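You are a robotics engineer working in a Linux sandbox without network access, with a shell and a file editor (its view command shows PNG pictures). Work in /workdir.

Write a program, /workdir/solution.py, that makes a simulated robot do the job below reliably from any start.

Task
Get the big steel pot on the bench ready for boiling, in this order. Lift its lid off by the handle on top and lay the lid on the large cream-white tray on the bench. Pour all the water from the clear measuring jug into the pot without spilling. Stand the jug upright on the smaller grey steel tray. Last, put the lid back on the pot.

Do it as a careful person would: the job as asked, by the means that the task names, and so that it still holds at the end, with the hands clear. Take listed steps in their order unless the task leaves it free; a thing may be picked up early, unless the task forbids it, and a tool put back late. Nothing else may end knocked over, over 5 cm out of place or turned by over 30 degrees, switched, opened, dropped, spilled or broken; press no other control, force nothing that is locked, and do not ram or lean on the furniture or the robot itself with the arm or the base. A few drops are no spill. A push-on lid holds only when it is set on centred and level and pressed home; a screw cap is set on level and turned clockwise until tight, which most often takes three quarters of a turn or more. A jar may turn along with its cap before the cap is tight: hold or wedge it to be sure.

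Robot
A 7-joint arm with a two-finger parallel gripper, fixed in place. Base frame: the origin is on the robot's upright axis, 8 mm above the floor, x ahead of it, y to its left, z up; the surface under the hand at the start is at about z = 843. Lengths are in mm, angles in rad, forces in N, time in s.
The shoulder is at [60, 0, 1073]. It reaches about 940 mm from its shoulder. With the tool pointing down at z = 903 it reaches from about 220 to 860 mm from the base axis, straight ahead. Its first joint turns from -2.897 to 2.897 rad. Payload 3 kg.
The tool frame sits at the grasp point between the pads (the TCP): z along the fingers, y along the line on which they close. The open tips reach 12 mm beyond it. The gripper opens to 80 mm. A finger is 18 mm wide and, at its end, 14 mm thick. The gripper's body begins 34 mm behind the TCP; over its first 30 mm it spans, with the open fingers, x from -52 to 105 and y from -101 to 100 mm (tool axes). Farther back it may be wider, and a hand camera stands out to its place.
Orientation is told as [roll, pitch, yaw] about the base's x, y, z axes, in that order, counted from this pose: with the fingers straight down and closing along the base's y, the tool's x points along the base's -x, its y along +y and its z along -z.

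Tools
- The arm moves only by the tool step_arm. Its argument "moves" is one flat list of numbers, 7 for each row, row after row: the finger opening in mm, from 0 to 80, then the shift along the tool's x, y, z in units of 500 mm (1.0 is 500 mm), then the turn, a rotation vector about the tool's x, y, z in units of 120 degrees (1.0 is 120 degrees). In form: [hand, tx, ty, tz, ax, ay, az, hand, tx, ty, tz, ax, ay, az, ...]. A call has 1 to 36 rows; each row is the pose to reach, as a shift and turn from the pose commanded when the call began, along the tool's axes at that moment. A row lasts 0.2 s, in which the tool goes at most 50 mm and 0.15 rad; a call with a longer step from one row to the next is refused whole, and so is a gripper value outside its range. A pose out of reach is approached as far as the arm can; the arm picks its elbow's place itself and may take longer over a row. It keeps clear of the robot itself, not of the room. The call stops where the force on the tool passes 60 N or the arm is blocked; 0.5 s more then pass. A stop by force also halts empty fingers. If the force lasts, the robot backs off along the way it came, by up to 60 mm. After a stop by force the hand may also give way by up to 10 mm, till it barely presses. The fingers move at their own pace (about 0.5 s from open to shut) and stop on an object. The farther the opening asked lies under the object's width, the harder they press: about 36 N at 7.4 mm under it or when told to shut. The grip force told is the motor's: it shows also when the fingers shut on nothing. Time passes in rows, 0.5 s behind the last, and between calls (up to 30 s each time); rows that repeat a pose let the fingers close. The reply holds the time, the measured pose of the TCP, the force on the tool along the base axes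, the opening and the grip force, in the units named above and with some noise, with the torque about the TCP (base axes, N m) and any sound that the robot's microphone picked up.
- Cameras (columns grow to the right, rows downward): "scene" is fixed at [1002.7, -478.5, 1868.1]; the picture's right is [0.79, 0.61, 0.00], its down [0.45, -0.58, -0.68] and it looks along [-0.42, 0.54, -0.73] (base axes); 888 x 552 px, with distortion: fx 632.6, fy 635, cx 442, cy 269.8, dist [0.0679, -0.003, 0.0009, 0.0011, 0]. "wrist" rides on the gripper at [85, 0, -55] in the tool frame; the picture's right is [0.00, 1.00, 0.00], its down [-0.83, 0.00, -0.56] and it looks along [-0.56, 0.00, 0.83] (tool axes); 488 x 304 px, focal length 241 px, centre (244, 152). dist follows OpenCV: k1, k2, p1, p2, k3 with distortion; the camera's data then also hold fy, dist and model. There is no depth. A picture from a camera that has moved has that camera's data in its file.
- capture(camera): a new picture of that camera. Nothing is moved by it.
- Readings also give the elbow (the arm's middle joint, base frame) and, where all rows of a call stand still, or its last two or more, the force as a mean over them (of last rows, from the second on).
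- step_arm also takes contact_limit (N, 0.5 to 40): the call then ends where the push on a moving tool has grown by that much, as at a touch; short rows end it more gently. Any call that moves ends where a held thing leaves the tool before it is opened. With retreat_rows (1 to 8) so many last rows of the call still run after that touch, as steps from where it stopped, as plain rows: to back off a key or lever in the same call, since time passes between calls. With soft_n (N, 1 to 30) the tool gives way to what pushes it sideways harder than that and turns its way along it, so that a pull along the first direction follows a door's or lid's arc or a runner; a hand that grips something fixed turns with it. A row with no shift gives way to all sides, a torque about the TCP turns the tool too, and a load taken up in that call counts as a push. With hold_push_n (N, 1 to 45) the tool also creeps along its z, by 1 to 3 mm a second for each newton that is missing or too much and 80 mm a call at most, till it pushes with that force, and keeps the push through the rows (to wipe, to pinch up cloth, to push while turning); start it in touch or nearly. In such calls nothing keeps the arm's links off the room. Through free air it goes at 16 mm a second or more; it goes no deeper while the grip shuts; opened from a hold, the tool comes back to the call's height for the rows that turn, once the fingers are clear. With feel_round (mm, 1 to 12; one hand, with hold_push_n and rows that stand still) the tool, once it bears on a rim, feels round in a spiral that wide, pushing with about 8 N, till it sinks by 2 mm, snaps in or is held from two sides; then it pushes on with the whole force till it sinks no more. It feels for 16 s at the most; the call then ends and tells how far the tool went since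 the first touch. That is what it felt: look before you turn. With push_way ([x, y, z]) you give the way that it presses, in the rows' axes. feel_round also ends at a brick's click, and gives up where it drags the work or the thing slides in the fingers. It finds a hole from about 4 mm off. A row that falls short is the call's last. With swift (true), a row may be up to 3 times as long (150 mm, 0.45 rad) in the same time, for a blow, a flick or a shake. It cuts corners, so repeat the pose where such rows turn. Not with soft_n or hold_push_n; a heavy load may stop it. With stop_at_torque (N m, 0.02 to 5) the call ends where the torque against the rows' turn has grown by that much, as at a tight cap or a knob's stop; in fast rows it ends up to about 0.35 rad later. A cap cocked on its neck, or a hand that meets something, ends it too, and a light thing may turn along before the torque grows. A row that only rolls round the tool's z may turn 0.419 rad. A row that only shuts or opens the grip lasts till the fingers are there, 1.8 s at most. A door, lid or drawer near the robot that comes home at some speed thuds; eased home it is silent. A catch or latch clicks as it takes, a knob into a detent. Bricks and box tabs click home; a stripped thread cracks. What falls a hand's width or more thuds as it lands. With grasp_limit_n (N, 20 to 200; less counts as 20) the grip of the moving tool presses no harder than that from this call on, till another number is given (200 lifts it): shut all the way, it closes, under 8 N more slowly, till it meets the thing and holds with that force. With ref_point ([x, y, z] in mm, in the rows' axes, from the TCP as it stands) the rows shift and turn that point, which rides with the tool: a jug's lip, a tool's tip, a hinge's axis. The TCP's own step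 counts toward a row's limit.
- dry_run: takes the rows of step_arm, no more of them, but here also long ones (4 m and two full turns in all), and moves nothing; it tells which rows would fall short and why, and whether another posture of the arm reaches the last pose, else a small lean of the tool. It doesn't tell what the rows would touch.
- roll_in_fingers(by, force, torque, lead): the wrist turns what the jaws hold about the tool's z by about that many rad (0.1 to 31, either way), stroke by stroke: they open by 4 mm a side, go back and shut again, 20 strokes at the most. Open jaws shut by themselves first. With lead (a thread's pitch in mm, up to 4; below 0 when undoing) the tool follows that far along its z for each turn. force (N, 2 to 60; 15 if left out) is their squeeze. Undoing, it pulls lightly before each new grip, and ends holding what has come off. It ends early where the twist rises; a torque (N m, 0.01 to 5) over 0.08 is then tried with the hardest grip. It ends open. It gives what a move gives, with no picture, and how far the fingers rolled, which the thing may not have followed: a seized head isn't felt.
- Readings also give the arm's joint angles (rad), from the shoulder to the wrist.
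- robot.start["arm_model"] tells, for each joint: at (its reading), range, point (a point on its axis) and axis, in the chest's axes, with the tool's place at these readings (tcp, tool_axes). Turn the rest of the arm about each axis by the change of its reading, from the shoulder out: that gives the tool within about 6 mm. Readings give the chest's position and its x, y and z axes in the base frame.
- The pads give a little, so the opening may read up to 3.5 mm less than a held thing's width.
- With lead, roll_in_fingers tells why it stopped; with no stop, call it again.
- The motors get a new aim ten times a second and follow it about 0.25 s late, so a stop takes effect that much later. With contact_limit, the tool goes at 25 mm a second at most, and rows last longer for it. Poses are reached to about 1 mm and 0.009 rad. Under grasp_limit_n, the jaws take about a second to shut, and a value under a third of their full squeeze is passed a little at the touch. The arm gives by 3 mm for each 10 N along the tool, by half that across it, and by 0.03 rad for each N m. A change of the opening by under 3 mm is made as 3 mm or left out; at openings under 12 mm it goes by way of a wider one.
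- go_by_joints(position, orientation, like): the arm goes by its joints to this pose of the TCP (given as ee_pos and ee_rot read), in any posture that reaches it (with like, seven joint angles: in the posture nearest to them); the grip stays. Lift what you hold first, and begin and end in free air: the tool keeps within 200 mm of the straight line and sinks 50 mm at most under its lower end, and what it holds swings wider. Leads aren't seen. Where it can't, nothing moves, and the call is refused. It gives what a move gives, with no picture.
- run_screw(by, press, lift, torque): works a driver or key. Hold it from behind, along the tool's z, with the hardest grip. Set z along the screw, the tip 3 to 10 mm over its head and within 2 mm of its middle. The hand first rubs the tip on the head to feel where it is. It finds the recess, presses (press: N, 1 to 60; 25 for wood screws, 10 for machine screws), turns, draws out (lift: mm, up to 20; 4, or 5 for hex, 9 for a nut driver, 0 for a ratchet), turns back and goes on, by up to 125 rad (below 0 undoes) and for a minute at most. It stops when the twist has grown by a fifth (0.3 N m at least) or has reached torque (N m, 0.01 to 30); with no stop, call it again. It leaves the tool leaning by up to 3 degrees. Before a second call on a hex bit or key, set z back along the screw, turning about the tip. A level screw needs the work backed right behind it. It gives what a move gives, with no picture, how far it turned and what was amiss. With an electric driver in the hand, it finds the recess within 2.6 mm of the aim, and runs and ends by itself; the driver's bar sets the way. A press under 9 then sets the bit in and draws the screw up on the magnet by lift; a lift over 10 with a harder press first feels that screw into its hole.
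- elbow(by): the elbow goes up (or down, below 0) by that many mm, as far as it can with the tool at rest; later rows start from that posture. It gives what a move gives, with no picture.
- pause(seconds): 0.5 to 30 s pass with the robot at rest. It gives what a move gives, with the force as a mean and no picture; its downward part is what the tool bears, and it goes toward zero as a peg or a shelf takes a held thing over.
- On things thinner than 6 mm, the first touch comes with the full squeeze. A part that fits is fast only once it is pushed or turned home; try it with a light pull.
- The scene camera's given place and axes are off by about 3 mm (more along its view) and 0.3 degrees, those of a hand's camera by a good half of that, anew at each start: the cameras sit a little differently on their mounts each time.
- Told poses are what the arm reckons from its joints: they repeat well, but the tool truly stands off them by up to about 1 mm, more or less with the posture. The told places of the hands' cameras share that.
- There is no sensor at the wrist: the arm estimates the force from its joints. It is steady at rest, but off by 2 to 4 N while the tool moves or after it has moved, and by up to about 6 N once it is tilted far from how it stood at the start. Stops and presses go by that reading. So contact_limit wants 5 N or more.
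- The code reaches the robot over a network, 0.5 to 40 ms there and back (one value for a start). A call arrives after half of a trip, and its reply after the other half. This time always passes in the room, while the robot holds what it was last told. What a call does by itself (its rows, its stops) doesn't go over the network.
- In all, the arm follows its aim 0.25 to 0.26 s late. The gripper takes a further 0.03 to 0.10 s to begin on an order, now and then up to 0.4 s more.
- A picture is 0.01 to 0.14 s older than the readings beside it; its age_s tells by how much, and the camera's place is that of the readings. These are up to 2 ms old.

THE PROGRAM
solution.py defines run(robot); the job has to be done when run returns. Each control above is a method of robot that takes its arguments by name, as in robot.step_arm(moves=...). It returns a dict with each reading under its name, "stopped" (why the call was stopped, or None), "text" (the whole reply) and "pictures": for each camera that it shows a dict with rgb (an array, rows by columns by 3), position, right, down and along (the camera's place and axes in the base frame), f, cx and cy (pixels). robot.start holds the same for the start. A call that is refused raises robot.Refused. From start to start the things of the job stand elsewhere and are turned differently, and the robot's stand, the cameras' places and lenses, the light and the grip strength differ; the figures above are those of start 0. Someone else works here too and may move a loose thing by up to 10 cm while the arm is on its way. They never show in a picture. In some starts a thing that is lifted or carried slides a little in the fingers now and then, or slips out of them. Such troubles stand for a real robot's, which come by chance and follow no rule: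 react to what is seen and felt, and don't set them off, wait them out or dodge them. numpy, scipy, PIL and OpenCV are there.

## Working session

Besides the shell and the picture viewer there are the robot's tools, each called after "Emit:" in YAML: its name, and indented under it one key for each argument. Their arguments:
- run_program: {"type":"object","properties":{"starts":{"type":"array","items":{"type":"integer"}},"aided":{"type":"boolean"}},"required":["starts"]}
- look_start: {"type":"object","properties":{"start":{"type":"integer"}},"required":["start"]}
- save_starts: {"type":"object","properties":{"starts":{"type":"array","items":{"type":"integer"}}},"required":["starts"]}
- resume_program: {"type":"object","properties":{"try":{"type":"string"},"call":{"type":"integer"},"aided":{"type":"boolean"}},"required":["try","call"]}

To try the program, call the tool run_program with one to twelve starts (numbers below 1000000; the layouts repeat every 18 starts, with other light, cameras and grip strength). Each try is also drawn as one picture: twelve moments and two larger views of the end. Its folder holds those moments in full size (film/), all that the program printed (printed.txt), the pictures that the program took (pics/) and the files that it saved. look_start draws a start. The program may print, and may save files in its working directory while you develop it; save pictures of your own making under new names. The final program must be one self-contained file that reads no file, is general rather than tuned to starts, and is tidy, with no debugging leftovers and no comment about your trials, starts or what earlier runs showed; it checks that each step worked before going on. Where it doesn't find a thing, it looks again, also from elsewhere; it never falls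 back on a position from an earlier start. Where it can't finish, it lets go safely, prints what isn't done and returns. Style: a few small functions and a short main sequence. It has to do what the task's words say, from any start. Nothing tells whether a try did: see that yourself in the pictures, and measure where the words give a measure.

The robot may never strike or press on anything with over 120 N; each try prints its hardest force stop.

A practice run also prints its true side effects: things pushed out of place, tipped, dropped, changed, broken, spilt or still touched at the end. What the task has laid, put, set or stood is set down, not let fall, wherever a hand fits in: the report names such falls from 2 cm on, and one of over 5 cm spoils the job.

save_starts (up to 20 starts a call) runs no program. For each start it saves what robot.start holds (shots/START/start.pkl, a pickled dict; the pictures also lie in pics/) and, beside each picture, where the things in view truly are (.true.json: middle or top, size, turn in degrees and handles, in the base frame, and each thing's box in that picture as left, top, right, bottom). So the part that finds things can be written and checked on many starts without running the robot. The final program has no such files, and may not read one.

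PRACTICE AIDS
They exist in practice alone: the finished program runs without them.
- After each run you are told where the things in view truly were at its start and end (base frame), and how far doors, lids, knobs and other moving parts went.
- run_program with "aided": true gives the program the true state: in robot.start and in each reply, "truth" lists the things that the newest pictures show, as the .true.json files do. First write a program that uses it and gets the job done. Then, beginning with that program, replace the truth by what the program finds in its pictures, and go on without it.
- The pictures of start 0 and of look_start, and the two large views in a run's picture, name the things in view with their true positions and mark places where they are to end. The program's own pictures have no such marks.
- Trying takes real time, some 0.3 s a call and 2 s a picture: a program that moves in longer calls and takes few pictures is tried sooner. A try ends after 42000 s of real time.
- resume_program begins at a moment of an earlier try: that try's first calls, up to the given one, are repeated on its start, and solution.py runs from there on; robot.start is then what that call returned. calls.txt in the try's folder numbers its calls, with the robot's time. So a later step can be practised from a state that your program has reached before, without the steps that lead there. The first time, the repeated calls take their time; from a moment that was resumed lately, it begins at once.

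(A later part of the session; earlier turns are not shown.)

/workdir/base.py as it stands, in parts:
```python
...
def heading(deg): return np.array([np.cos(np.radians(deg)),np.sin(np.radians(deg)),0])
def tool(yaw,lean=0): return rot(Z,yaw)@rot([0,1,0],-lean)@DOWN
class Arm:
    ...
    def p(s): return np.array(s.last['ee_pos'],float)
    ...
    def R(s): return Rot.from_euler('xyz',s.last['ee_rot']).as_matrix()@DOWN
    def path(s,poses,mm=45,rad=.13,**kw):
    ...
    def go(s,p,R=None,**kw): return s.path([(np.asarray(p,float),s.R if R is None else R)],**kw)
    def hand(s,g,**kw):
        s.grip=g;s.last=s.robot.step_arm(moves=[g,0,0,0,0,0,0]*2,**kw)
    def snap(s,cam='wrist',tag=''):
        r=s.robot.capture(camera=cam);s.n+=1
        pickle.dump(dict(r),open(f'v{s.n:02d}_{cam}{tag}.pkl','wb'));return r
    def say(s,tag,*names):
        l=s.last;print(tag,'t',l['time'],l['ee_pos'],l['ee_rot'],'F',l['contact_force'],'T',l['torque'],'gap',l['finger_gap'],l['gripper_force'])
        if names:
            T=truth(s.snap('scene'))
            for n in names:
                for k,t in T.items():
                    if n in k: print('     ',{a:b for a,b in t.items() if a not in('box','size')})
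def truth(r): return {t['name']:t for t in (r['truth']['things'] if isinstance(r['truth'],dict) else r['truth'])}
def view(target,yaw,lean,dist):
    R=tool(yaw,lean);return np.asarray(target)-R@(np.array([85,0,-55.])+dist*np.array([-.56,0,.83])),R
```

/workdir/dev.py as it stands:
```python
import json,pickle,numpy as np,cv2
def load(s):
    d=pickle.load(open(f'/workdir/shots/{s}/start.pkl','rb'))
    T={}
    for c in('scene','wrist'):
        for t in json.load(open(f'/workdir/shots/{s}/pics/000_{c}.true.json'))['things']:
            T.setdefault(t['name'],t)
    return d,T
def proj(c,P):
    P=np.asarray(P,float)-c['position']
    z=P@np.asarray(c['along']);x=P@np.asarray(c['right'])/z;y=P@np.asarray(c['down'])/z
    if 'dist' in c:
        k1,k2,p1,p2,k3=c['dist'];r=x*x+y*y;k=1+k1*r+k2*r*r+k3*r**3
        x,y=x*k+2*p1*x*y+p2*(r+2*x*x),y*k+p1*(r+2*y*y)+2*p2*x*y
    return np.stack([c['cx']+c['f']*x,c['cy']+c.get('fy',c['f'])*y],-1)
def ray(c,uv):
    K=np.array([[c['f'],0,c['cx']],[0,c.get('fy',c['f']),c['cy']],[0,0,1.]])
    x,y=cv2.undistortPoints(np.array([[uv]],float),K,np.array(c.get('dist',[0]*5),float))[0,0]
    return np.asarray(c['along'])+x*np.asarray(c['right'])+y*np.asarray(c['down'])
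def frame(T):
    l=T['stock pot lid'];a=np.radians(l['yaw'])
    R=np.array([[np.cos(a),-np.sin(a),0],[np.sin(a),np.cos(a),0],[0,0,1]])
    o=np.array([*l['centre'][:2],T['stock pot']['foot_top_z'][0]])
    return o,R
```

```bash
cd /workdir && ls runs/002_start0 runs/002_start0/pics | head -60; cut -c1-260 runs/002_start0/printed.txt; cat > sheet.py <<'E'
import sys,pickle,cv2,numpy as np
def sheet(ims,out,cols=2,scale=1.):
    ims=[cv2.resize(i,None,fx=scale,fy=scale,interpolation=cv2.INTER_CUBIC if scale>1 else cv2.INTER_AREA) for i in ims]
    h=max(i.shape[0] for i in ims);w=max(i.shape[1] for i in ims)
    S=np.zeros((h*-(-len(ims)//cols),w*cols,3),np.uint8)
    for k,i in enumerate(ims): S[k//cols*h:k//cols*h+i.shape[0],k%cols*w:k%cols*w+i.shape[1]]=i
    cv2.imwrite(out,S[...,::-1])
def rd(f):
    return list(pickle.load(open(f,'rb'))['pictures'].values())[0]['rgb'] if f.endswith('pkl') else cv2.imread(f)[...,::-1]
if __name__=='__main__':
    sheet([rd(f) for f in sys.argv[3:]],'/workdir/pics/s.png',int(sys.argv[1]),float(sys.argv[2]))
E
python3 sheet.py 2 1.6 $(find runs/002_start0 -name 'v0[123478]*.pkl' | sort)
```

```text
runs/002_start0:
calls.txt
film
film.png
pics
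printed.txt
solution.py
v01_wrist.pkl
v02_wrist.pkl
v03_wrist.pkl
v04_wrist.pkl
v05_wrist.pkl
v06_wrist.pkl
v07_wrist.pkl
v08_wrist.pkl

runs/002_start0/pics:
000_scene.json
000_scene.png
000_wrist.json
000_wrist.png
002_wrist.json
002_wrist.png
004_wrist.json
004_wrist.png
006_wrist.json
006_wrist.png
009_wrist.json
009_wrist.png
012_wrist.json
012_wrist.png
015_wrist.json
015_wrist.png
017_wrist.json
017_wrist.png
025_wrist.json
025_wrist.png
view t 2.1 [415.9, 26.8, 1154.2] [0.0, 0.353, 0.562] F [-1.8, -0.9, 0.3] T [0.16, -0.03, 0.08] gap 80.0 0.0
view t 3.0 [466.5, 57.9, 1103.3] [-0.002, 0.588, 0.551] F [-1.9, -1.0, 0.1] T [-0.01, -0.08, -0.06] gap 80.0 0.0
view t 4.5 [380.2, 5.5, 1074.7] [0.003, 0.0, 0.562] F [-0.1, 0.0, 0.0] T [0.1, -0.03, 0.02] gap 80.0 0.0
view t 7.0 [364.5, 92.1, 1063.6] [0.002, -0.176, -0.7] F [-0.6, 0.2, 1.7] T [0.01, -0.09, 0.04] gap 80.0 0.1
time: 7.0
ee_pos: [364.5, 92.1, 1063.6]
ee_rot: [0.002, -0.176, -0.7]
contact_force: [-0.6, 0.2, 1.7]
torque: [0.01, -0.09, 0.04]
finger_gap: 80.0
gripper_force: 0.1
joint angles: [0.176, -0.817, 0.185, 2.822, -0.014, 1.031, 1.018]
elbow: [-115.0, -16.0, 1348.1]
joints allow a turn about the tool's z of: [1.047, -5.585]
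chest position: [0.0, -0.0, 1073.1]
chest axes: [[1.0, 0.0, 0.0001], [0.0, 1.0, 0.0], [-0.0001, 0.0, 1.0]]
dict_keys(['stopped', 'text', 'time', 'ee_pos', 'ee_rot', 'contact_force', 'torque', 'finger_gap', 'gripper_force', 'joint angles', 'elbow', "joints allow a turn about the tool's z of", 'chest position', 'chest axes', 'truth', 'pictures']) dict_keys([])
view t 11.8 [513.7, 253.8, 1249.8] [0.0, 0.003, 0.522] F [-0.9, -1.0, 0.1] T [0.09, -0.12, 0.01] gap 80.0 0.2
view t 13.7 [511.7, 254.1, 1182.3] [-0.002, -0.348, 0.52] F [-0.4, 0.9, 0.6] T [-0.17, 0.04, 0.0] gap 80.0 0.1
view t 15.0 [470.2, 229.3, 1160.6] [0.004, -0.702, 0.524] F [-1.7, -0.2, 1.1] T [-0.01, -0.02, -0.11] gap 80.0 0.1
{'stopped': None, 'text': 'would fall short: row 2 (row 2: the arm is stretched; short by 359.0 mm and 0.0 rad; no clear posture reaches the last pose from here)', 'would fall short': 'row 2 (row 2: the arm is stretched; short by 359.0 mm and 0.0 rad; no clear
{'stopped': None, 'text': "would fall short: row 3 (row 3: the arm would meet the robot's body; short by 0.0 mm and 2.007 rad; another posture of the arm reaches the last pose)", 'would fall short': "row 3 (row 3: the arm would meet the robot's body; short by 
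{'stopped': None, 'text': 'every row is in reach', 'every row is in reach': '', 'truth': [{'name': 'stock pot lid', 'centre': [566.0, 285.0, 1064.0], 'size': [245.0, 245.0, 60.0], 'yaw': -52.0, 'tilt': 0, 'foot_top_z': [1034.0, 1094.0], 'handles': [[566.0, 285
```

View /workdir/pics/s.png

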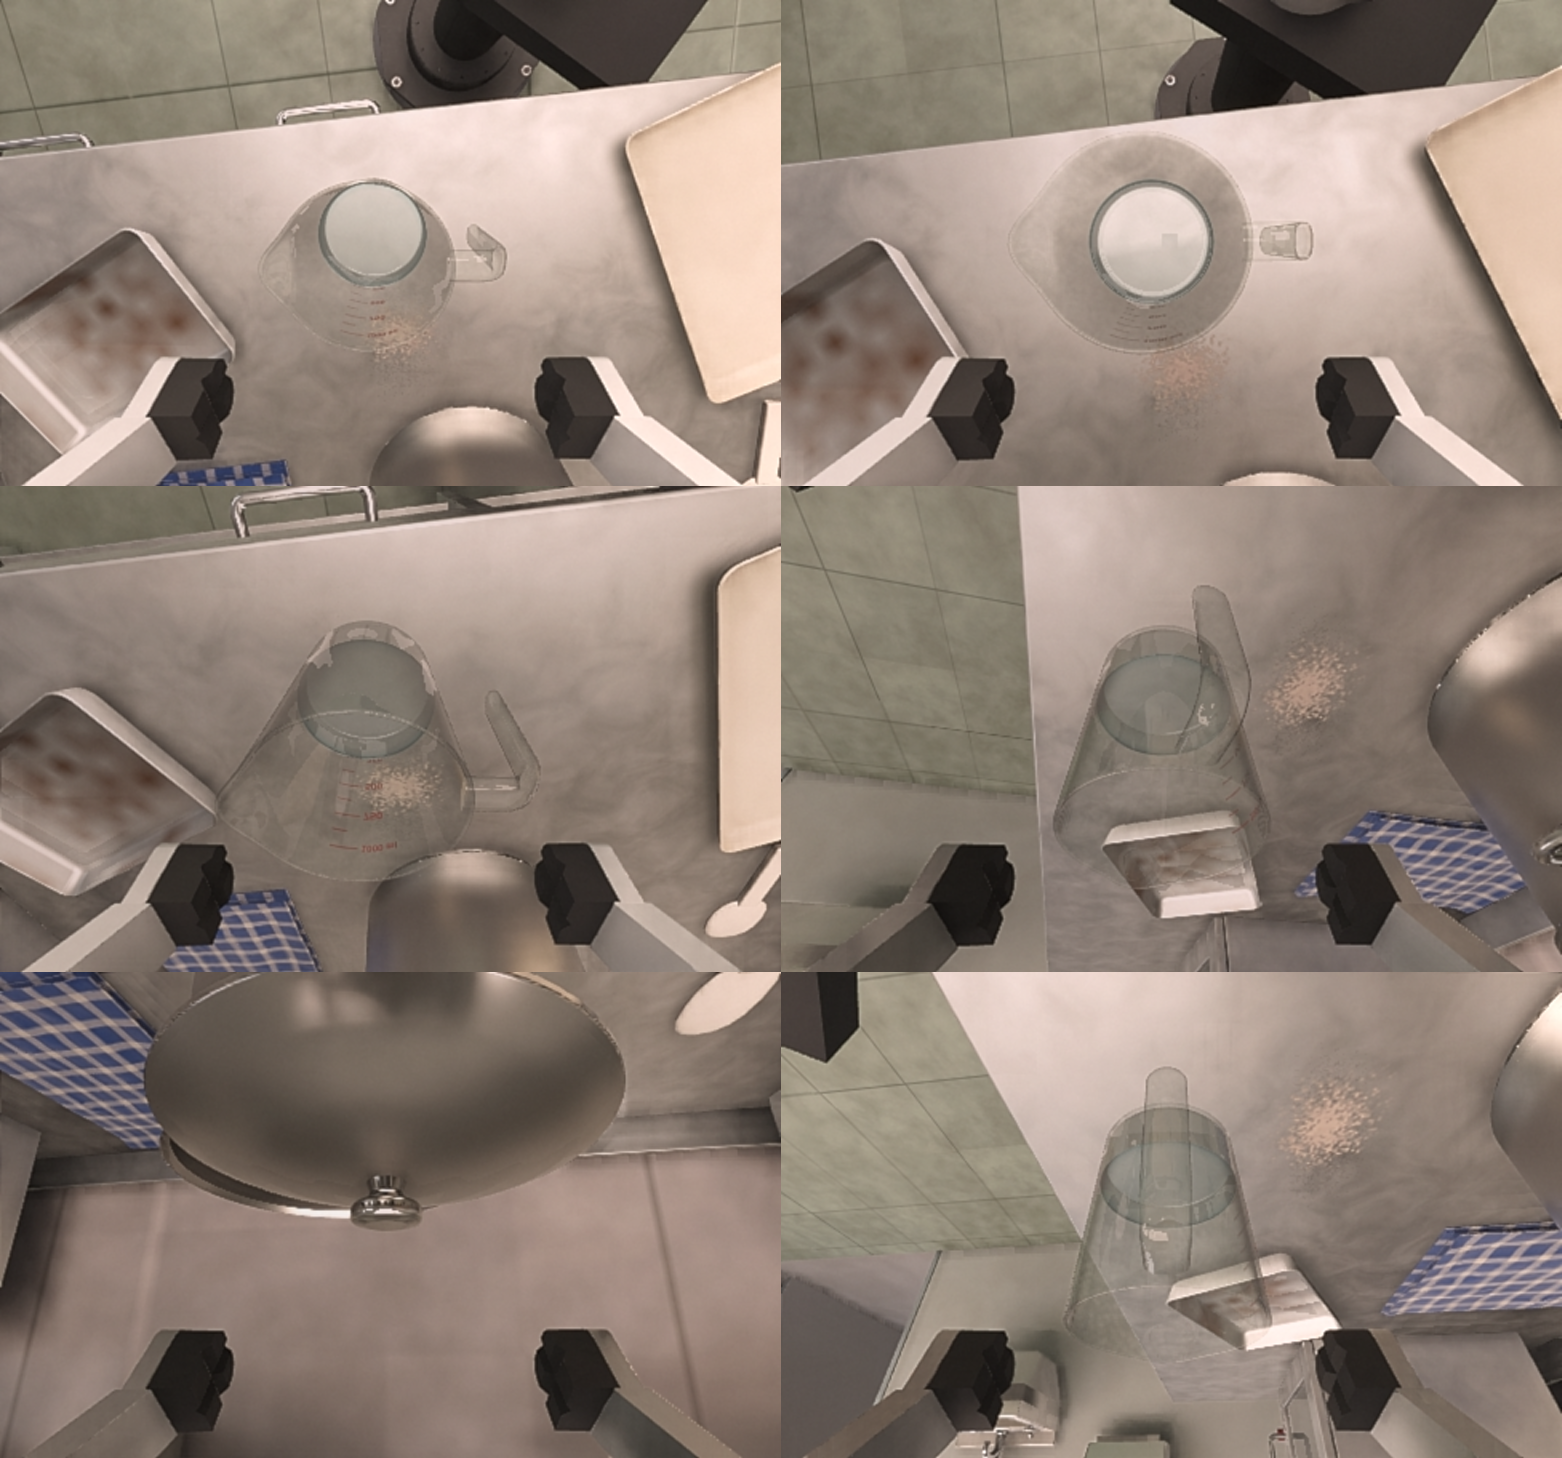

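```bash
cd /workdir && cat >> dev.py <<'E'
def rect(c,o,ex,ey,xr,yr,sc=4,enh=True,grid=10):
    X,Y=np.meshgrid(np.arange(xr[0]*sc,xr[1]*sc)/sc,np.arange(yr[1]*sc,yr[0]*sc,-1)/sc)
    uv=proj(c,np.asarray(o)+X[...,None]*ex+Y[...,None]*ey).astype(np.float32)
    im=cv2.remap(np.ascontiguousarray(c['rgb']),uv[...,0],uv[...,1],cv2.INTER_CUBIC).astype(np.float32)
    if enh: im=128+3*(im-cv2.GaussianBlur(im,(0,0),25))
    im=im.clip(0,255).astype(np.uint8)
    for x in range(xr[0],xr[1],grid):
        for y in range(yr[0],yr[1],grid):
            cv2.circle(im,((x-xr[0])*sc,(yr[1]-y)*sc),2 if x%50==0 and y%50==0 else 1,(255,0,0) if x==0 or y==0 else (0,0,255),-1)
    return im
def pic(f): return list(pickle.load(open(f,'rb'))['pictures'].values())[0]
E
python3 - <<'E'
from dev import *
from sheet import sheet
h=np.array([np.cos(np.radians(122)),np.sin(np.radians(122)),0]);Z=np.array([0,0,1.]);s=np.cross(Z,h)
o=np.array([432,37,842.3])-14.5*h
P=lambda k:pic(f'runs/002_start0/v0{k}_wrist.pkl')
t=np.array([-.5,.866,0])
sheet([rect(P(3),o,h,Z,(-80,110),(-10,160)),rect(P(2),o+145*Z,h,s,(-80,110),(-80,80)),
rect(P(7),[566,285,1034],t,Z,(-40,40),(20,70),8,False),rect(P(8),o+97*h,s,Z,(-40,40),(10,150),3)],'pics/s.png')
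E
```

```text
(no output)
```

View /workdir/pics/s.png

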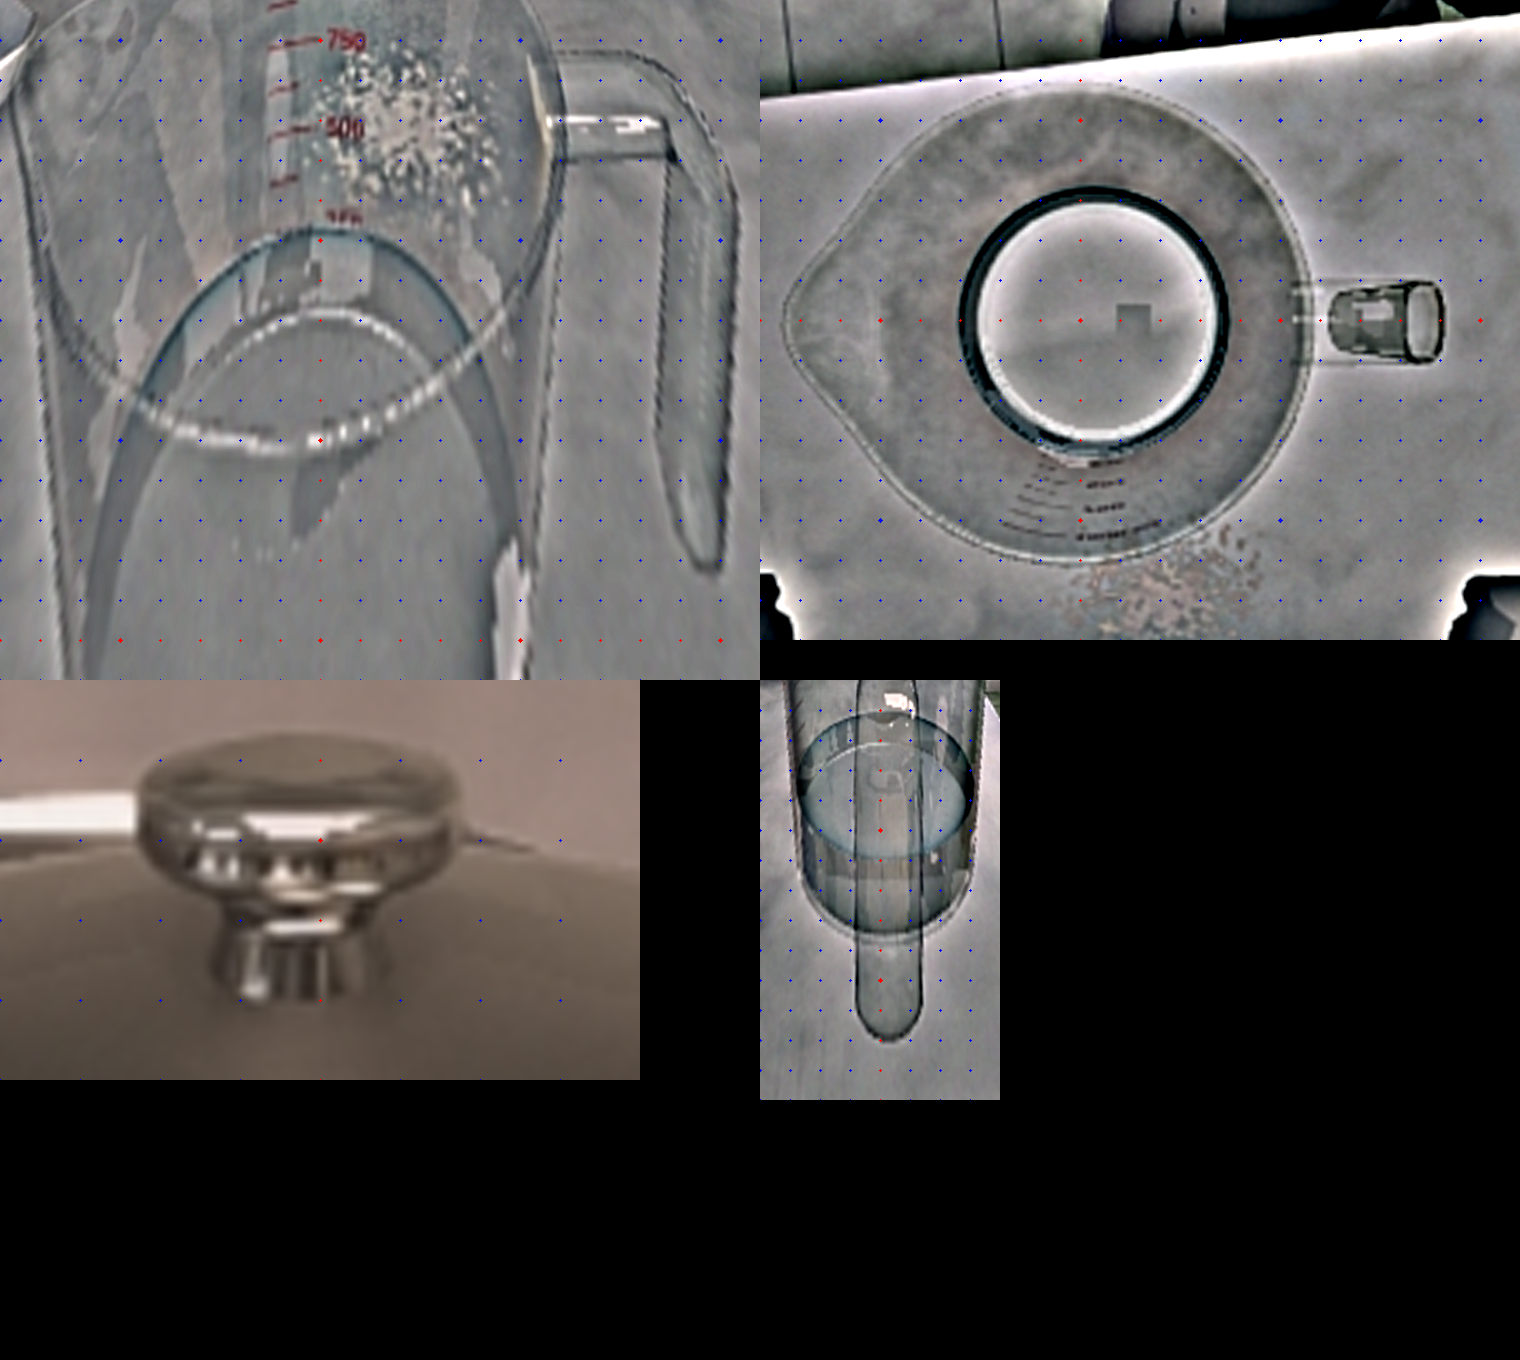

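```bash
cd /workdir && cat base.py > solution.py; cat >> solution.py <<'E'
def az(p): return np.degrees(np.arctan2(p[1],p[0]-60))
def run(robot):
    a=Arm(robot);T=truth(robot.start);z0=T['measuring jug']['foot_top_z'][0]
    k=np.array(T['stock pot lid']['handles'][0])-Z*2;R=tool(az(k),20)
    a.path([(k-R[:,2]*80,R),(k,R)]);a.say('at knob')
    a.hand(0);a.say('shut','lid')
    a.go(k+Z*35,R,mm=15);a.say('lifted','lid')
    t=np.array(T['customer tray']['centre']);t[2]=k[2]+35;R=tool(az(t),20)
    a.go(t,R);t[2]=z0+52+25;a.go(t,R);a.say('over','lid')
    a.go(t-Z*35,R,mm=4,contact_limit=6);a.say('down','lid');print(a.last['text'])
    a.hand(80);a.go(a.p+Z*250);a.say('off','lid')
    for r,z,lean in[(90,122,0),(75,128,0),(92,118,25),(94,100,45)]:
        j=truth(a.snap('scene'))['measuring jug'];h=heading(j['yaw']);c=np.array(j['centre'])-14*h;c[2]=z0
        g=c+r*h+Z*z;R=tool(j['yaw']+180,lean);a.grip=60
        a.path([(g+Z*120,R),(g-R[:,2]*50,R),(g,R)]);a.say(f'== at handle {r} {z} {lean}')
        a.hand(0);a.say('shut','jug')
        a.go(g+Z*30,R,mm=8);a.say('lifted','jug');a.snap()
        a.last=robot.pause(seconds=10);a.say('later','jug')
        a.go(g,R,mm=4,contact_limit=8);a.say('down')
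        a.hand(60);a.go(a.p-R[:,2]*60);a.say('off','jug')
E
```

```text
(no output)
```

Emit:
run_program:
  starts: [0]
  aided: true

```text
start 0: the program ran to its end; ended at 93 s after 65 calls; force stops 0; side effects: none; picture: runs/003_start0/film.png
truly, at the start (base frame, mm): stock pot lid middle [566.0, 285.0, 1064.0], turned -52.0 degrees; customer tray middle [224.0, 373.0, 852.0], turned -122.0 degrees; measuring jug middle [432.0, 37.0, 915.0], turned 122.0 degrees; stock pot middle [657.0, 289.0, 938.0], turned 37.0 degrees; greasy tray middle [698.0, -151.0, 857.0], turned -26.0 degrees; empty food tray middle [653.0, 558.0, 1455.0], turned -52.0 degrees; label roll middle [803.0, 370.0, 1471.0], turned -56.0 degrees
truly, at the end (base frame, mm): stock pot lid middle [223.0, 374.0, 886.0], turned -14.0 degrees; customer tray middle [224.0, 373.0, 852.0], turned -122.0 degrees; measuring jug middle [422.0, 57.0, 915.0], turned 122.0 degrees; stock pot middle [657.0, 289.0, 938.0], turned 37.0 degrees; greasy tray middle [698.0, -151.0, 857.0], turned -26.0 degrees; packing bench drawer one middle [488.0, 4.0, 714.0], slid to 0.0 (shut 0.0, open 288.0)
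truly, parts that move: film wrapper power switch turns from 0 (shut) to 90 (open) degrees: 0 at the start, 0 to 0 on the way, 0 at the end; packing bench drawer one slides from 0 (shut) to 288 (open) mm: 0 at the start, 0 to 0 on the way, 0 at the end
-0.431, -1.035] F [-2.3, 0.7, -3.3] T [0.1, 0.1, -0.09] gap 22.1 35.8
      {'name': 'measuring jug', 'centre': [426.0, 48.0, 934.0], 'yaw': 121.0, 'tilt': 9, 'foot_top_z': [849.0, 1019.0], 'handles': [[386.0, 116.0, 953.0]]}
later t 69.9 [389.9, 109.3, 990.0] [0.0, -0.44, -1.031] F [-1.7, -0.2, -4.3] T [0.2, 0.08, -0.04] gap 22.1 36.0
      {'name': 'measuring jug', 'centre': [426.0, 48.0, 934.0], 'yaw': 121.0, 'tilt': 9, 'foot_top_z': [849.0, 1018.0], 'handles': [[386.0, 116.0, 953.0]]}
STOP stopped in row 6: the force on the tool changed by as much as was asked; the commanded pose now lies on the row's line, as far along as the tool got
down t 71.7 [389.9, 109.5, 976.9] [-0.002, -0.445, -1.033] F [-1.6, 0.8, -4.1] T [0.38, 0.11, -0.13] gap 22.1 36.3
off t 73.8 [376.5, 130.0, 1032.4] [-0.003, -0.436, -1.025] F [-0.5, -0.2, -1.0] T [0.05, 0.07, -0.12] gap 60.0 0.1
      {'name': 'measuring jug', 'centre': [425.0, 51.0, 915.0], 'yaw': 123.0, 'tilt': 0, 'foot_top_z': [842.0, 987.0], 'handles': [[381.0, 119.0, 922.0]]}
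== at handle 94 100 45 t 76.0 [381.5, 119.0, 940.9] [0.007, -0.789, -1.0] F [-3.1, 0.0, 0.5] T [-0.02, -0.06, 0.25] gap 60.0 0.0
shut t 77.1 [381.8, 118.6, 940.8] [0.003, -0.789, -0.998] F [-2.5, 0.3, 0.7] T [0.02, 0.15, 0.32] gap 22.1 36.4
      {'name': 'measuring jug', 'centre': [425.0, 51.0, 915.0], 'yaw': 123.0, 'tilt': 0, 'foot_top_z': [842.0, 988.0], 'handles': [[382.0, 119.0, 922.0]]}
lifted t 78.4 [381.7, 117.8, 972.7] [0.007, -0.777, -1.0] F [-2.1, -0.3, -4.8] T [0.33, 0.05, -0.01] gap 22.1 36.2
      {'name': 'measuring jug', 'centre': [425.0, 52.0, 944.0], 'yaw': 123.0, 'tilt': 2, 'foot_top_z': [867.0, 1020.0], 'handles': [[381.0, 119.0, 954.0]]}
later t 88.9 [381.7, 117.7, 972.5] [0.005, -0.777, -1.0] F [-2.1, -0.3, -4.7] T [0.32, 0.09, 0.0] gap 22.1 36.1
      {'name': 'measuring jug', 'centre': [423.0, 54.0, 938.0], 'yaw': 123.0, 'tilt': 6, 'foot_top_z': [856.0, 1020.0], 'handles': [[380.0, 120.0, 954.0]]}
STOP stopped in row 7: the force on the tool changed by as much as was asked; the commanded pose now lies on the row's line, as far along as the tool got
down t 90.8 [381.7, 117.4, 954.0] [0.0, -0.792, -0.997] F [-3.0, -0.8, -4.3] T [0.28, 0.14, 0.27] gap 22.1 36.2
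off t 92.8 [358.5, 152.8, 996.9] [0.002, -0.789, -0.995] F [-0.2, 0.2, -0.9] T [-0.04, 0.05, 0.0] gap 60.0 0.1
      {'name': 'measuring jug', 'centre': [422.0, 57.0, 915.0], 'yaw': 122.0, 'tilt': 0, 'foot_top_z': [842.0, 987.0], 'handles': [[379.0, 125.0, 922.0]]}
```

```bash
cd /workdir && cut -c1-220 $(ls -d runs/* | tail -1)/printed.txt
```

```text
at knob t 1.9 [566.0, 284.6, 1086.0] [0.0, -0.345, 0.511] F [-1.8, -0.9, 0.6] T [0.07, -0.17, -0.08] gap 80.0 0.0
shut t 3.2 [565.9, 284.6, 1085.7] [0.0, -0.345, 0.511] F [-1.4, -0.9, -0.1] T [0.06, -0.1, -0.1] gap 39.9 36.0
      {'name': 'stock pot lid', 'centre': [566.0, 285.0, 1064.0], 'yaw': -52.0, 'tilt': 0, 'foot_top_z': [1034.0, 1094.0], 'handles': [[566.0, 285.0, 1088.0]]}
lifted t 4.4 [566.2, 284.6, 1121.4] [0.002, -0.354, 0.511] F [-0.1, 0.1, -3.2] T [0.03, -0.12, -0.1] gap 39.9 35.6
      {'name': 'stock pot lid', 'centre': [567.0, 285.0, 1100.0], 'yaw': -52.0, 'tilt': 1, 'foot_top_z': [1068.0, 1131.0], 'handles': [[567.0, 285.0, 1124.0]]}
over t 8.1 [223.4, 372.7, 919.1] [-0.004, -0.351, 1.157] F [-2.0, -0.2, -2.0] T [-0.13, -0.23, -0.07] gap 39.9 35.5
      {'name': 'stock pot lid', 'centre': [224.0, 373.0, 897.0], 'yaw': -15.0, 'tilt': 0, 'foot_top_z': [867.0, 928.0], 'handles': [[224.0, 373.0, 921.0]]}
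STOP stopped in row 5: the force on the tool changed by as much as was asked; the commanded pose now lies on the row's line, as far along as the tool got
down t 9.7 [222.8, 373.5, 907.1] [-0.002, -0.351, 1.159] F [-1.6, -2.2, -2.8] T [0.23, -0.23, -0.08] gap 39.9 36.0
      {'name': 'stock pot lid', 'centre': [223.0, 374.0, 886.0], 'yaw': -14.0, 'tilt': 0, 'foot_top_z': [856.0, 916.0], 'handles': [[223.0, 374.0, 910.0]]}
time: 9.7
ee_pos: [222.8, 373.5, 907.1]
ee_rot: [-0.002, -0.351, 1.159]
contact_force: [-1.6, -2.2, -2.8]
torque: [0.23, -0.23, -0.08]
finger_gap: 39.9
gripper_force: 36.0
joint angles: [0.983, -0.148, 0.248, 2.904, 0.276, 0.033, -0.197]
elbow: [61.1, 38.0, 1397.1]
joints allow a turn about the tool's z of: [2.967, -4.538]
chest position: [0.0, -0.0, 1073.1]
chest axes: [[1.0, 0.0, 0.0], [0.0, 1.0, 0.0], [0.0, 0.0, 1.0]]
stopped in row 5: the force on the tool changed by as much as was asked; the commanded pose now lies on the row's line, as far along as the tool got
off t 12.7 [223.5, 372.5, 1157.5] [0.004, -0.344, 1.157] F [-1.0, 0.0, 0.1] T [0.03, -0.05, -0.15] gap 80.0 0.0
      {'name': 'stock pot lid', 'centre': [223.0, 374.0, 886.0], 'yaw': -14.0, 'tilt': 0, 'foot_top_z': [855.0, 916.0], 'handles': [[223.0, 374.0, 910.0]]}
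== at handle 90 122 0 t 17.4 [391.3, 102.2, 963.9] [0.002, 0.004, -1.01] F [-1.3, 0.9, -0.2] T [0.02, -0.22, 0.15] gap 59.8 0.1
shut t 19.0 [391.6, 101.9, 963.9] [0.0, 0.003, -1.009] F [-1.1, 0.9, -1.2] T [-0.04, -0.11, 0.06] gap 22.1 36.1
      {'name': 'measuring jug', 'centre': [432.0, 37.0, 915.0], 'yaw': 122.0, 'tilt': 0, 'foot_top_z': [842.0, 988.0], 'handles': [[390.0, 105.0, 922.0]]}
lifted t 20.4 [391.4, 101.9, 994.1] [0.004, -0.002, -1.012] F [-0.6, -0.4, -3.3] T [0.4, 0.08, -0.04] gap 22.1 36.1
      {'name': 'measuring jug', 'centre': [432.0, 37.0, 945.0], 'yaw': 122.0, 'tilt': 0, 'foot_top_z': [871.0, 1018.0], 'handles': [[389.0, 105.0, 952.0]]}
later t 30.9 [391.3, 101.8, 993.7] [0.004, -0.002, -1.012] F [-0.8, -0.5, -3.6] T [0.39, 0.07, -0.06] gap 22.1 36.5
      {'name': 'measuring jug', 'centre': [430.0, 39.0, 941.0], 'yaw': 122.0, 'tilt': 3, 'foot_top_z': [864.0, 1018.0], 'handles': [[388.0, 107.0, 952.0]]}
STOP stopped in row 8: the force on the tool changed by as much as was asked; the commanded pose now lies on the row's line, as far along as the tool got
down t 33.3 [392.2, 102.3, 967.5] [0.003, -0.011, -1.014] F [0.0, -1.2, -2.6] T [0.47, 0.14, -0.06] gap 22.1 35.0
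off t 35.4 [391.9, 100.9, 1027.6] [0.002, 0.0, -1.014] F [-1.8, -1.6, -1.4] T [0.18, -0.18, -0.06] gap 60.0 0.1
      {'name': 'measuring jug', 'centre': [430.0, 41.0, 915.0], 'yaw': 121.0, 'tilt': 0, 'foot_top_z': [842.0, 987.0], 'handles': [[390.0, 111.0, 922.0]]}
== at handle 75 128 0 t 37.1 [398.8, 93.1, 970.3] [-0.005, -0.004, -1.028] F [-1.7, -1.6, 2.1] T [0.25, -0.14, 0.06] gap 60.0 0.0
shut t 38.6 [398.7, 93.5, 970.4] [-0.005, -0.004, -1.028] F [-2.3, -1.5, 0.3] T [0.34, -0.01, -0.01] gap 22.1 35.5
      {'name': 'measuring jug', 'centre': [430.0, 41.0, 915.0], 'yaw': 121.0, 'tilt': 0, 'foot_top_z': [842.0, 988.0], 'handles': [[389.0, 111.0, 922.0]]}
lifted t 40.1 [398.7, 93.5, 999.9] [0.003, 0.003, -1.03] F [0.0, 0.5, -4.2] T [0.2, 0.09, 0.03] gap 22.1 36.0
      {'name': 'measuring jug', 'centre': [430.0, 42.0, 944.0], 'yaw': 121.0, 'tilt': 1, 'foot_top_z': [870.0, 1018.0], 'handles': [[388.0, 111.0, 952.0]]}
later t 50.7 [398.7, 93.5, 1000.1] [0.003, 0.002, -1.03] F [0.0, 1.5, -3.7] T [0.17, 0.08, -0.02] gap 22.1 36.0
      {'name': 'measuring jug', 'centre': [430.0, 43.0, 944.0], 'yaw': 121.0, 'tilt': 1, 'foot_top_z': [870.0, 1018.0], 'handles': [[388.0, 111.0, 953.0]]}
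down t 52.8 [399.1, 93.0, 971.0] [0.002, -0.007, -1.029] F [-1.3, 1.4, -1.9] T [-0.02, 0.11, 0.1] gap 22.1 35.5
off t 54.8 [398.6, 93.0, 1030.1] [0.002, 0.002, -1.029] F [-1.8, 0.0, -0.2] T [0.06, -0.22, -0.11] gap 60.0 0.0
      {'name': 'measuring jug', 'centre': [430.0, 42.0, 915.0], 'yaw': 121.0, 'tilt': 0, 'foot_top_z': [842.0, 987.0], 'handles': [[389.0, 111.0, 922.0]]}
== at handle 92 118 25 t 56.9 [389.3, 108.8, 959.2] [-0.005, -0.435, -1.032] F [-1.1, -0.2, 1.8] T [0.07, 0.13, 0.16] gap 60.0 0.2
shut t 58.0 [389.6, 108.8, 959.5] [-0.005, -0.435, -1.032] F [-0.8, -0.3, 1.0] T [0.23, 0.04, 0.16] gap 22.1 35.7
      {'name': 'measuring jug', 'centre': [430.0, 42.0, 915.0], 'yaw': 121.0, 'tilt': 0, 'foot_top_z': [842.0, 988.0], 'handles': [[389.0, 111.0, 922.0]]}
lifted t 59.4 [389.7, 109.2, 990.3] [0.005, -0.431, -1.035] F [-2.3, 0.7, -3.3] T [0.1, 0.1, -0.09] gap 22.1 35.8
      {'name': 'measuring jug', 'centre': [426.0, 48.0, 934.0], 'yaw': 121.0, 'tilt': 9, 'foot_top_z': [849.0, 1019.0], 'handles': [[386.0, 116.0, 953.0]]}
later t 69.9 [389.9, 109.3, 990.0] [0.0, -0.44, -1.031] F [-1.7, -0.2, -4.3] T [0.2, 0.08, -0.04] gap 22.1 36.0
      {'name': 'measuring jug', 'centre': [426.0, 48.0, 934.0], 'yaw': 121.0, 'tilt': 9, 'foot_top_z': [849.0, 1018.0], 'handles': [[386.0, 116.0, 953.0]]}
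STOP stopped in row 6: the force on the tool changed by as much as was asked; the commanded pose now lies on the row's line, as far along as the tool got
down t 71.7 [389.9, 109.5, 976.9] [-0.002, -0.445, -1.033] F [-1.6, 0.8, -4.1] T [0.38, 0.11, -0.13] gap 22.1 36.3
off t 73.8 [376.5, 130.0, 1032.4] [-0.003, -0.436, -1.025] F [-0.5, -0.2, -1.0] T [0.05, 0.07, -0.12] gap 60.0 0.1
      {'name': 'measuring jug', 'centre': [425.0, 51.0, 915.0], 'yaw': 123.0, 'tilt': 0, 'foot_top_z': [842.0, 987.0], 'handles': [[381.0, 119.0, 922.0]]}
== at handle 94 100 45 t 76.0 [381.5, 119.0, 940.9] [0.007, -0.789, -1.0] F [-3.1, 0.0, 0.5] T [-0.02, -0.06, 0.25] gap 60.0 0.0
shut t 77.1 [381.8, 118.6, 940.8] [0.003, -0.789, -0.998] F [-2.5, 0.3, 0.7] T [0.02, 0.15, 0.32] gap 22.1 36.4
      {'name': 'measuring jug', 'centre': [425.0, 51.0, 915.0], 'yaw': 123.0, 'tilt': 0, 'foot_top_z': [842.0, 988.0], 'handles': [[382.0, 119.0, 922.0]]}
lifted t 78.4 [381.7, 117.8, 972.7] [0.007, -0.777, -1.0] F [-2.1, -0.3, -4.8] T [0.33, 0.05, -0.01] gap 22.1 36.2
      {'name': 'measuring jug', 'centre': [425.0, 52.0, 944.0], 'yaw': 123.0, 'tilt': 2, 'foot_top_z': [867.0, 1020.0], 'handles': [[381.0, 119.0, 954.0]]}
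later t 88.9 [381.7, 117.7, 972.5] [0.005, -0.777, -1.0] F [-2.1, -0.3, -4.7] T [0.32, 0.09, 0.0] gap 22.1 36.1
      {'name': 'measuring jug', 'centre': [423.0, 54.0, 938.0], 'yaw': 123.0, 'tilt': 6, 'foot_top_z': [856.0, 1020.0], 'handles': [[380.0, 120.0, 954.0]]}
STOP stopped in row 7: the force on the tool changed by as much as was asked; the commanded pose now lies on the row's line, as far along as the tool got
down t 90.8 [381.7, 117.4, 954.0] [0.0, -0.792, -0.997] F [-3.0, -0.8, -4.3] T [0.28, 0.14, 0.27] gap 22.1 36.2
off t 92.8 [358.5, 152.8, 996.9] [0.002, -0.789, -0.995] F [-0.2, 0.2, -0.9] T [-0.04, 0.05, 0.0] gap 60.0 0.1
      {'name': 'measuring jug', 'centre': [422.0, 57.0, 915.0], 'yaw': 122.0, 'tilt': 0, 'foot_top_z': [842.0, 987.0], 'handles': [[379.0, 125.0, 922.0]]}
```

```bash
cd /workdir && cat >> base.py <<'E'
AXIS=np.array([60.,0,0])
def az(p): return np.degrees(np.arctan2(p[1],p[0]-60))
def rad(p): return np.hypot(p[1],p[0]-60)
def polar(a,r,z): return AXIS+heading(a)*r+Z*z
def twist(p,yaw): return (yaw-az(p)+135)%360-135
def pose_of(a):
    R=a.R;yaw=np.degrees(np.arctan2(R[1,1],R[0,1]))-90
    return a.p,yaw,np.degrees(np.arctan2(R[:,2]@heading(yaw),-R[2,2]))
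def swing(a,p,yaw,lean,mm=40,deg=7,**kw):
    v=lambda p,y,l:np.array([az(p),rad(p),p[2],twist(p,y),l])
    A,B=v(*pose_of(a)),v(p,yaw,lean);D=B-A
    n=int(1.5*max(np.linalg.norm([np.radians(D[0])*max(A[1],B[1]),D[1],D[2]])/mm,np.hypot(D[0]+D[3],D[4])/deg))+1
    t=np.arange(1,n+1)/n;Q=A+np.outer(t*t*(3-2*t),D)
    ok=a.path([(polar(*q[:3]),tool(q[0]+q[3],q[4])) for q in Q],mm=49,rad=.148,**kw)
    if np.linalg.norm(a.p-p)>4: print('SHORT',p,a.p,a.last['joint angles'])
    return ok
def look(a,target,tw,lean,d,tag):
    y=az(target)+tw;swing(a,view(target,y,lean,d)[0],y,lean);return truth(a.snap('wrist','_'+tag))
E
cat > aided.py <<'E'
def run(robot):
    a=Arm(robot);T=truth(robot.start);z0=T['stock pot']['foot_top_z'][0]
    pickle.dump(dict(robot.start),open('v00_start.pkl','wb'))
    C=lambda n:np.array(T[n]['centre'])
    k=C('stock pot lid')
    for da in(-45,-5,35):
        swing(a,polar(az(k)+da,400,1300),az(k)+da,-15);T.update(truth(a.snap('wrist','_survey')))
    for tw in(35,-35,0): T.update(look(a,C('stock pot lid'),tw,8,310,'lid'))
    def take_lid():
        k=np.array(T['stock pot lid']['handles'][0])-Z*2;R=tool(az(k),25)
        swing(a,k-R[:,2]*60,az(k),25);T.update(truth(a.snap('wrist','_prelid')))
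        k=np.array(T['stock pot lid']['handles'][0])-Z*2
        a.path([(k-R[:,2]*60,R),(k,R)],mm=20);a.hand(0);a.say('shut');a.snap('wrist','_heldlid');return k
    k=take_lid();a.go(k+Z*30,mm=10);a.say('lifted','lid')
    t=C('customer tray');t[2]=k[2]+30
    swing(a,t,az(t)+50,25);t[2]=z0+52+30;a.say('over','lid');a.go(t,mm=25);a.snap('wrist','_heldlid')
    a.go(t-Z*35,mm=4,contact_limit=6);a.say('down');print(a.last['joint angles'])
    a.hand(80);a.go(a.p+Z*280);a.say('off','lid')
    for tw in(35,-35): T.update(look(a,C('stock pot')+Z*95,tw,8,310,'pot'))
    def jug():
        j=T['measuring jug'];h=heading(j['yaw']);c=np.array(j['centre'])-14*h;c[2]=z0;return c,h,j['yaw']
    for tw,l,d in[(-50,-12,320),(50,-12,320),(0,-34,300)]: T.update(look(a,jug()[0]+Z*80,tw,l,d,'jug'))
    for i in range(2):
        c,h,hy=jug();g=c+72*h+Z*126;flip=not -100<twist(g,hy+180)<135;yaw=hy+(0 if flip else 180);a.grip=60
        swing(a,g+Z*110,yaw,0);T.update(truth(a.snap('wrist','_prejug')))
        if np.linalg.norm(jug()[0]-c)<3: break
    a.go(g,mm=15);a.hand(0);a.say(f'shut flip {flip}');a.snap('wrist','_heldjug')
    swing(a,g+Z*220,yaw,0,mm=25);a.say('lifted','jug');T.update(truth(a.snap('scene')))
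    P=C('stock pot');P[2]=z0+191;dy=az(P)-105;d=heading(dy);yaw=dy+180*flip;sg=1 if flip else -1
    def pp(tau):
        s,c=np.sin(np.radians(tau)),np.cos(np.radians(tau))
        lip=P-35*heading(az(P))-45*d+Z*(22+max(0,145*c-24*s))
        return lip+144.5*(s*Z-c*d)-19*(c*Z+s*d),tool(yaw,sg*tau)
    p=pp(35)[0]
    swing(a,polar(az(p),480,a.p[2]),yaw,0,mm=25,deg=6)
    swing(a,p,yaw,sg*35,mm=20,deg=4);a.say('ready','jug');print(a.last['joint angles'])
    for lo,hi in[(35,60),(60,75),(75,90),(90,112)]:
        a.path([pp(t) for t in np.arange(lo+1,hi+.1,1)]);a.say(f'tilt {hi}','jug');print(a.last['joint angles'],a.last['elbow'],a.last.get('sound'));a.snap('wrist','_pour')
    a.last=robot.pause(seconds=2)
    a.path([pp(t) for t in np.arange(110,34,-5)])
    swing(a,polar(az(p),480,z0+346),yaw,0);a.say('upright','jug');a.snap('wrist','_heldjug');T.update(truth(a.snap('scene')))
    t=C('greasy tray');t[2]=z0+126;t-=72*heading(az(t));yaw=az(t)+180*flip
    swing(a,polar(az(t),550,z0+346),yaw,0);swing(a,t+Z*70,yaw,0);a.go(t+Z*20,mm=15)
    a.go(t-Z*8,mm=4,contact_limit=6);a.say('down','jug');print(a.last['joint angles'])
    a.hand(60);a.go(a.p+Z*60);a.grip=80;swing(a,polar(az(t),500,z0+380),az(t),0);a.say('off','jug');a.snap('wrist','_placed')
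    for tw in(-35,35,0): T.update(look(a,C('stock pot')+Z*95,tw,8,310,'pot'))
    T.update(truth(a.snap('scene')));k=C('stock pot lid')
    swing(a,polar(az(k),420,z0+380),az(k),0)
    for tw in(-20,50): T.update(look(a,C('stock pot lid'),tw,-10,330,'lid'))
    k=np.array(T['stock pot lid']['handles'][0])-Z*2;R=tool(az(k)+50,25)
    swing(a,k-R[:,2]*60,az(k)+50,25);a.snap('wrist','_prelid');a.go(k,R,mm=20);a.hand(0);a.say('shut')
    k[2]=z0+191+52+30;a.go(k,mm=25);P=C('stock pot');P[2]=k[2]
    swing(a,P,az(P),25);a.say('over','lid');a.snap('wrist','_heldlid')
    a.go(P-Z*50,mm=4,contact_limit=6);a.say('down','pot');a.hand(80);a.go(a.p-a.R[:,2]*80)
    look(a,P-Z*70,0,8,310,'end');a.say('end','pot')
E
cat base.py aided.py > solution.py
```

```text
(no output)
```

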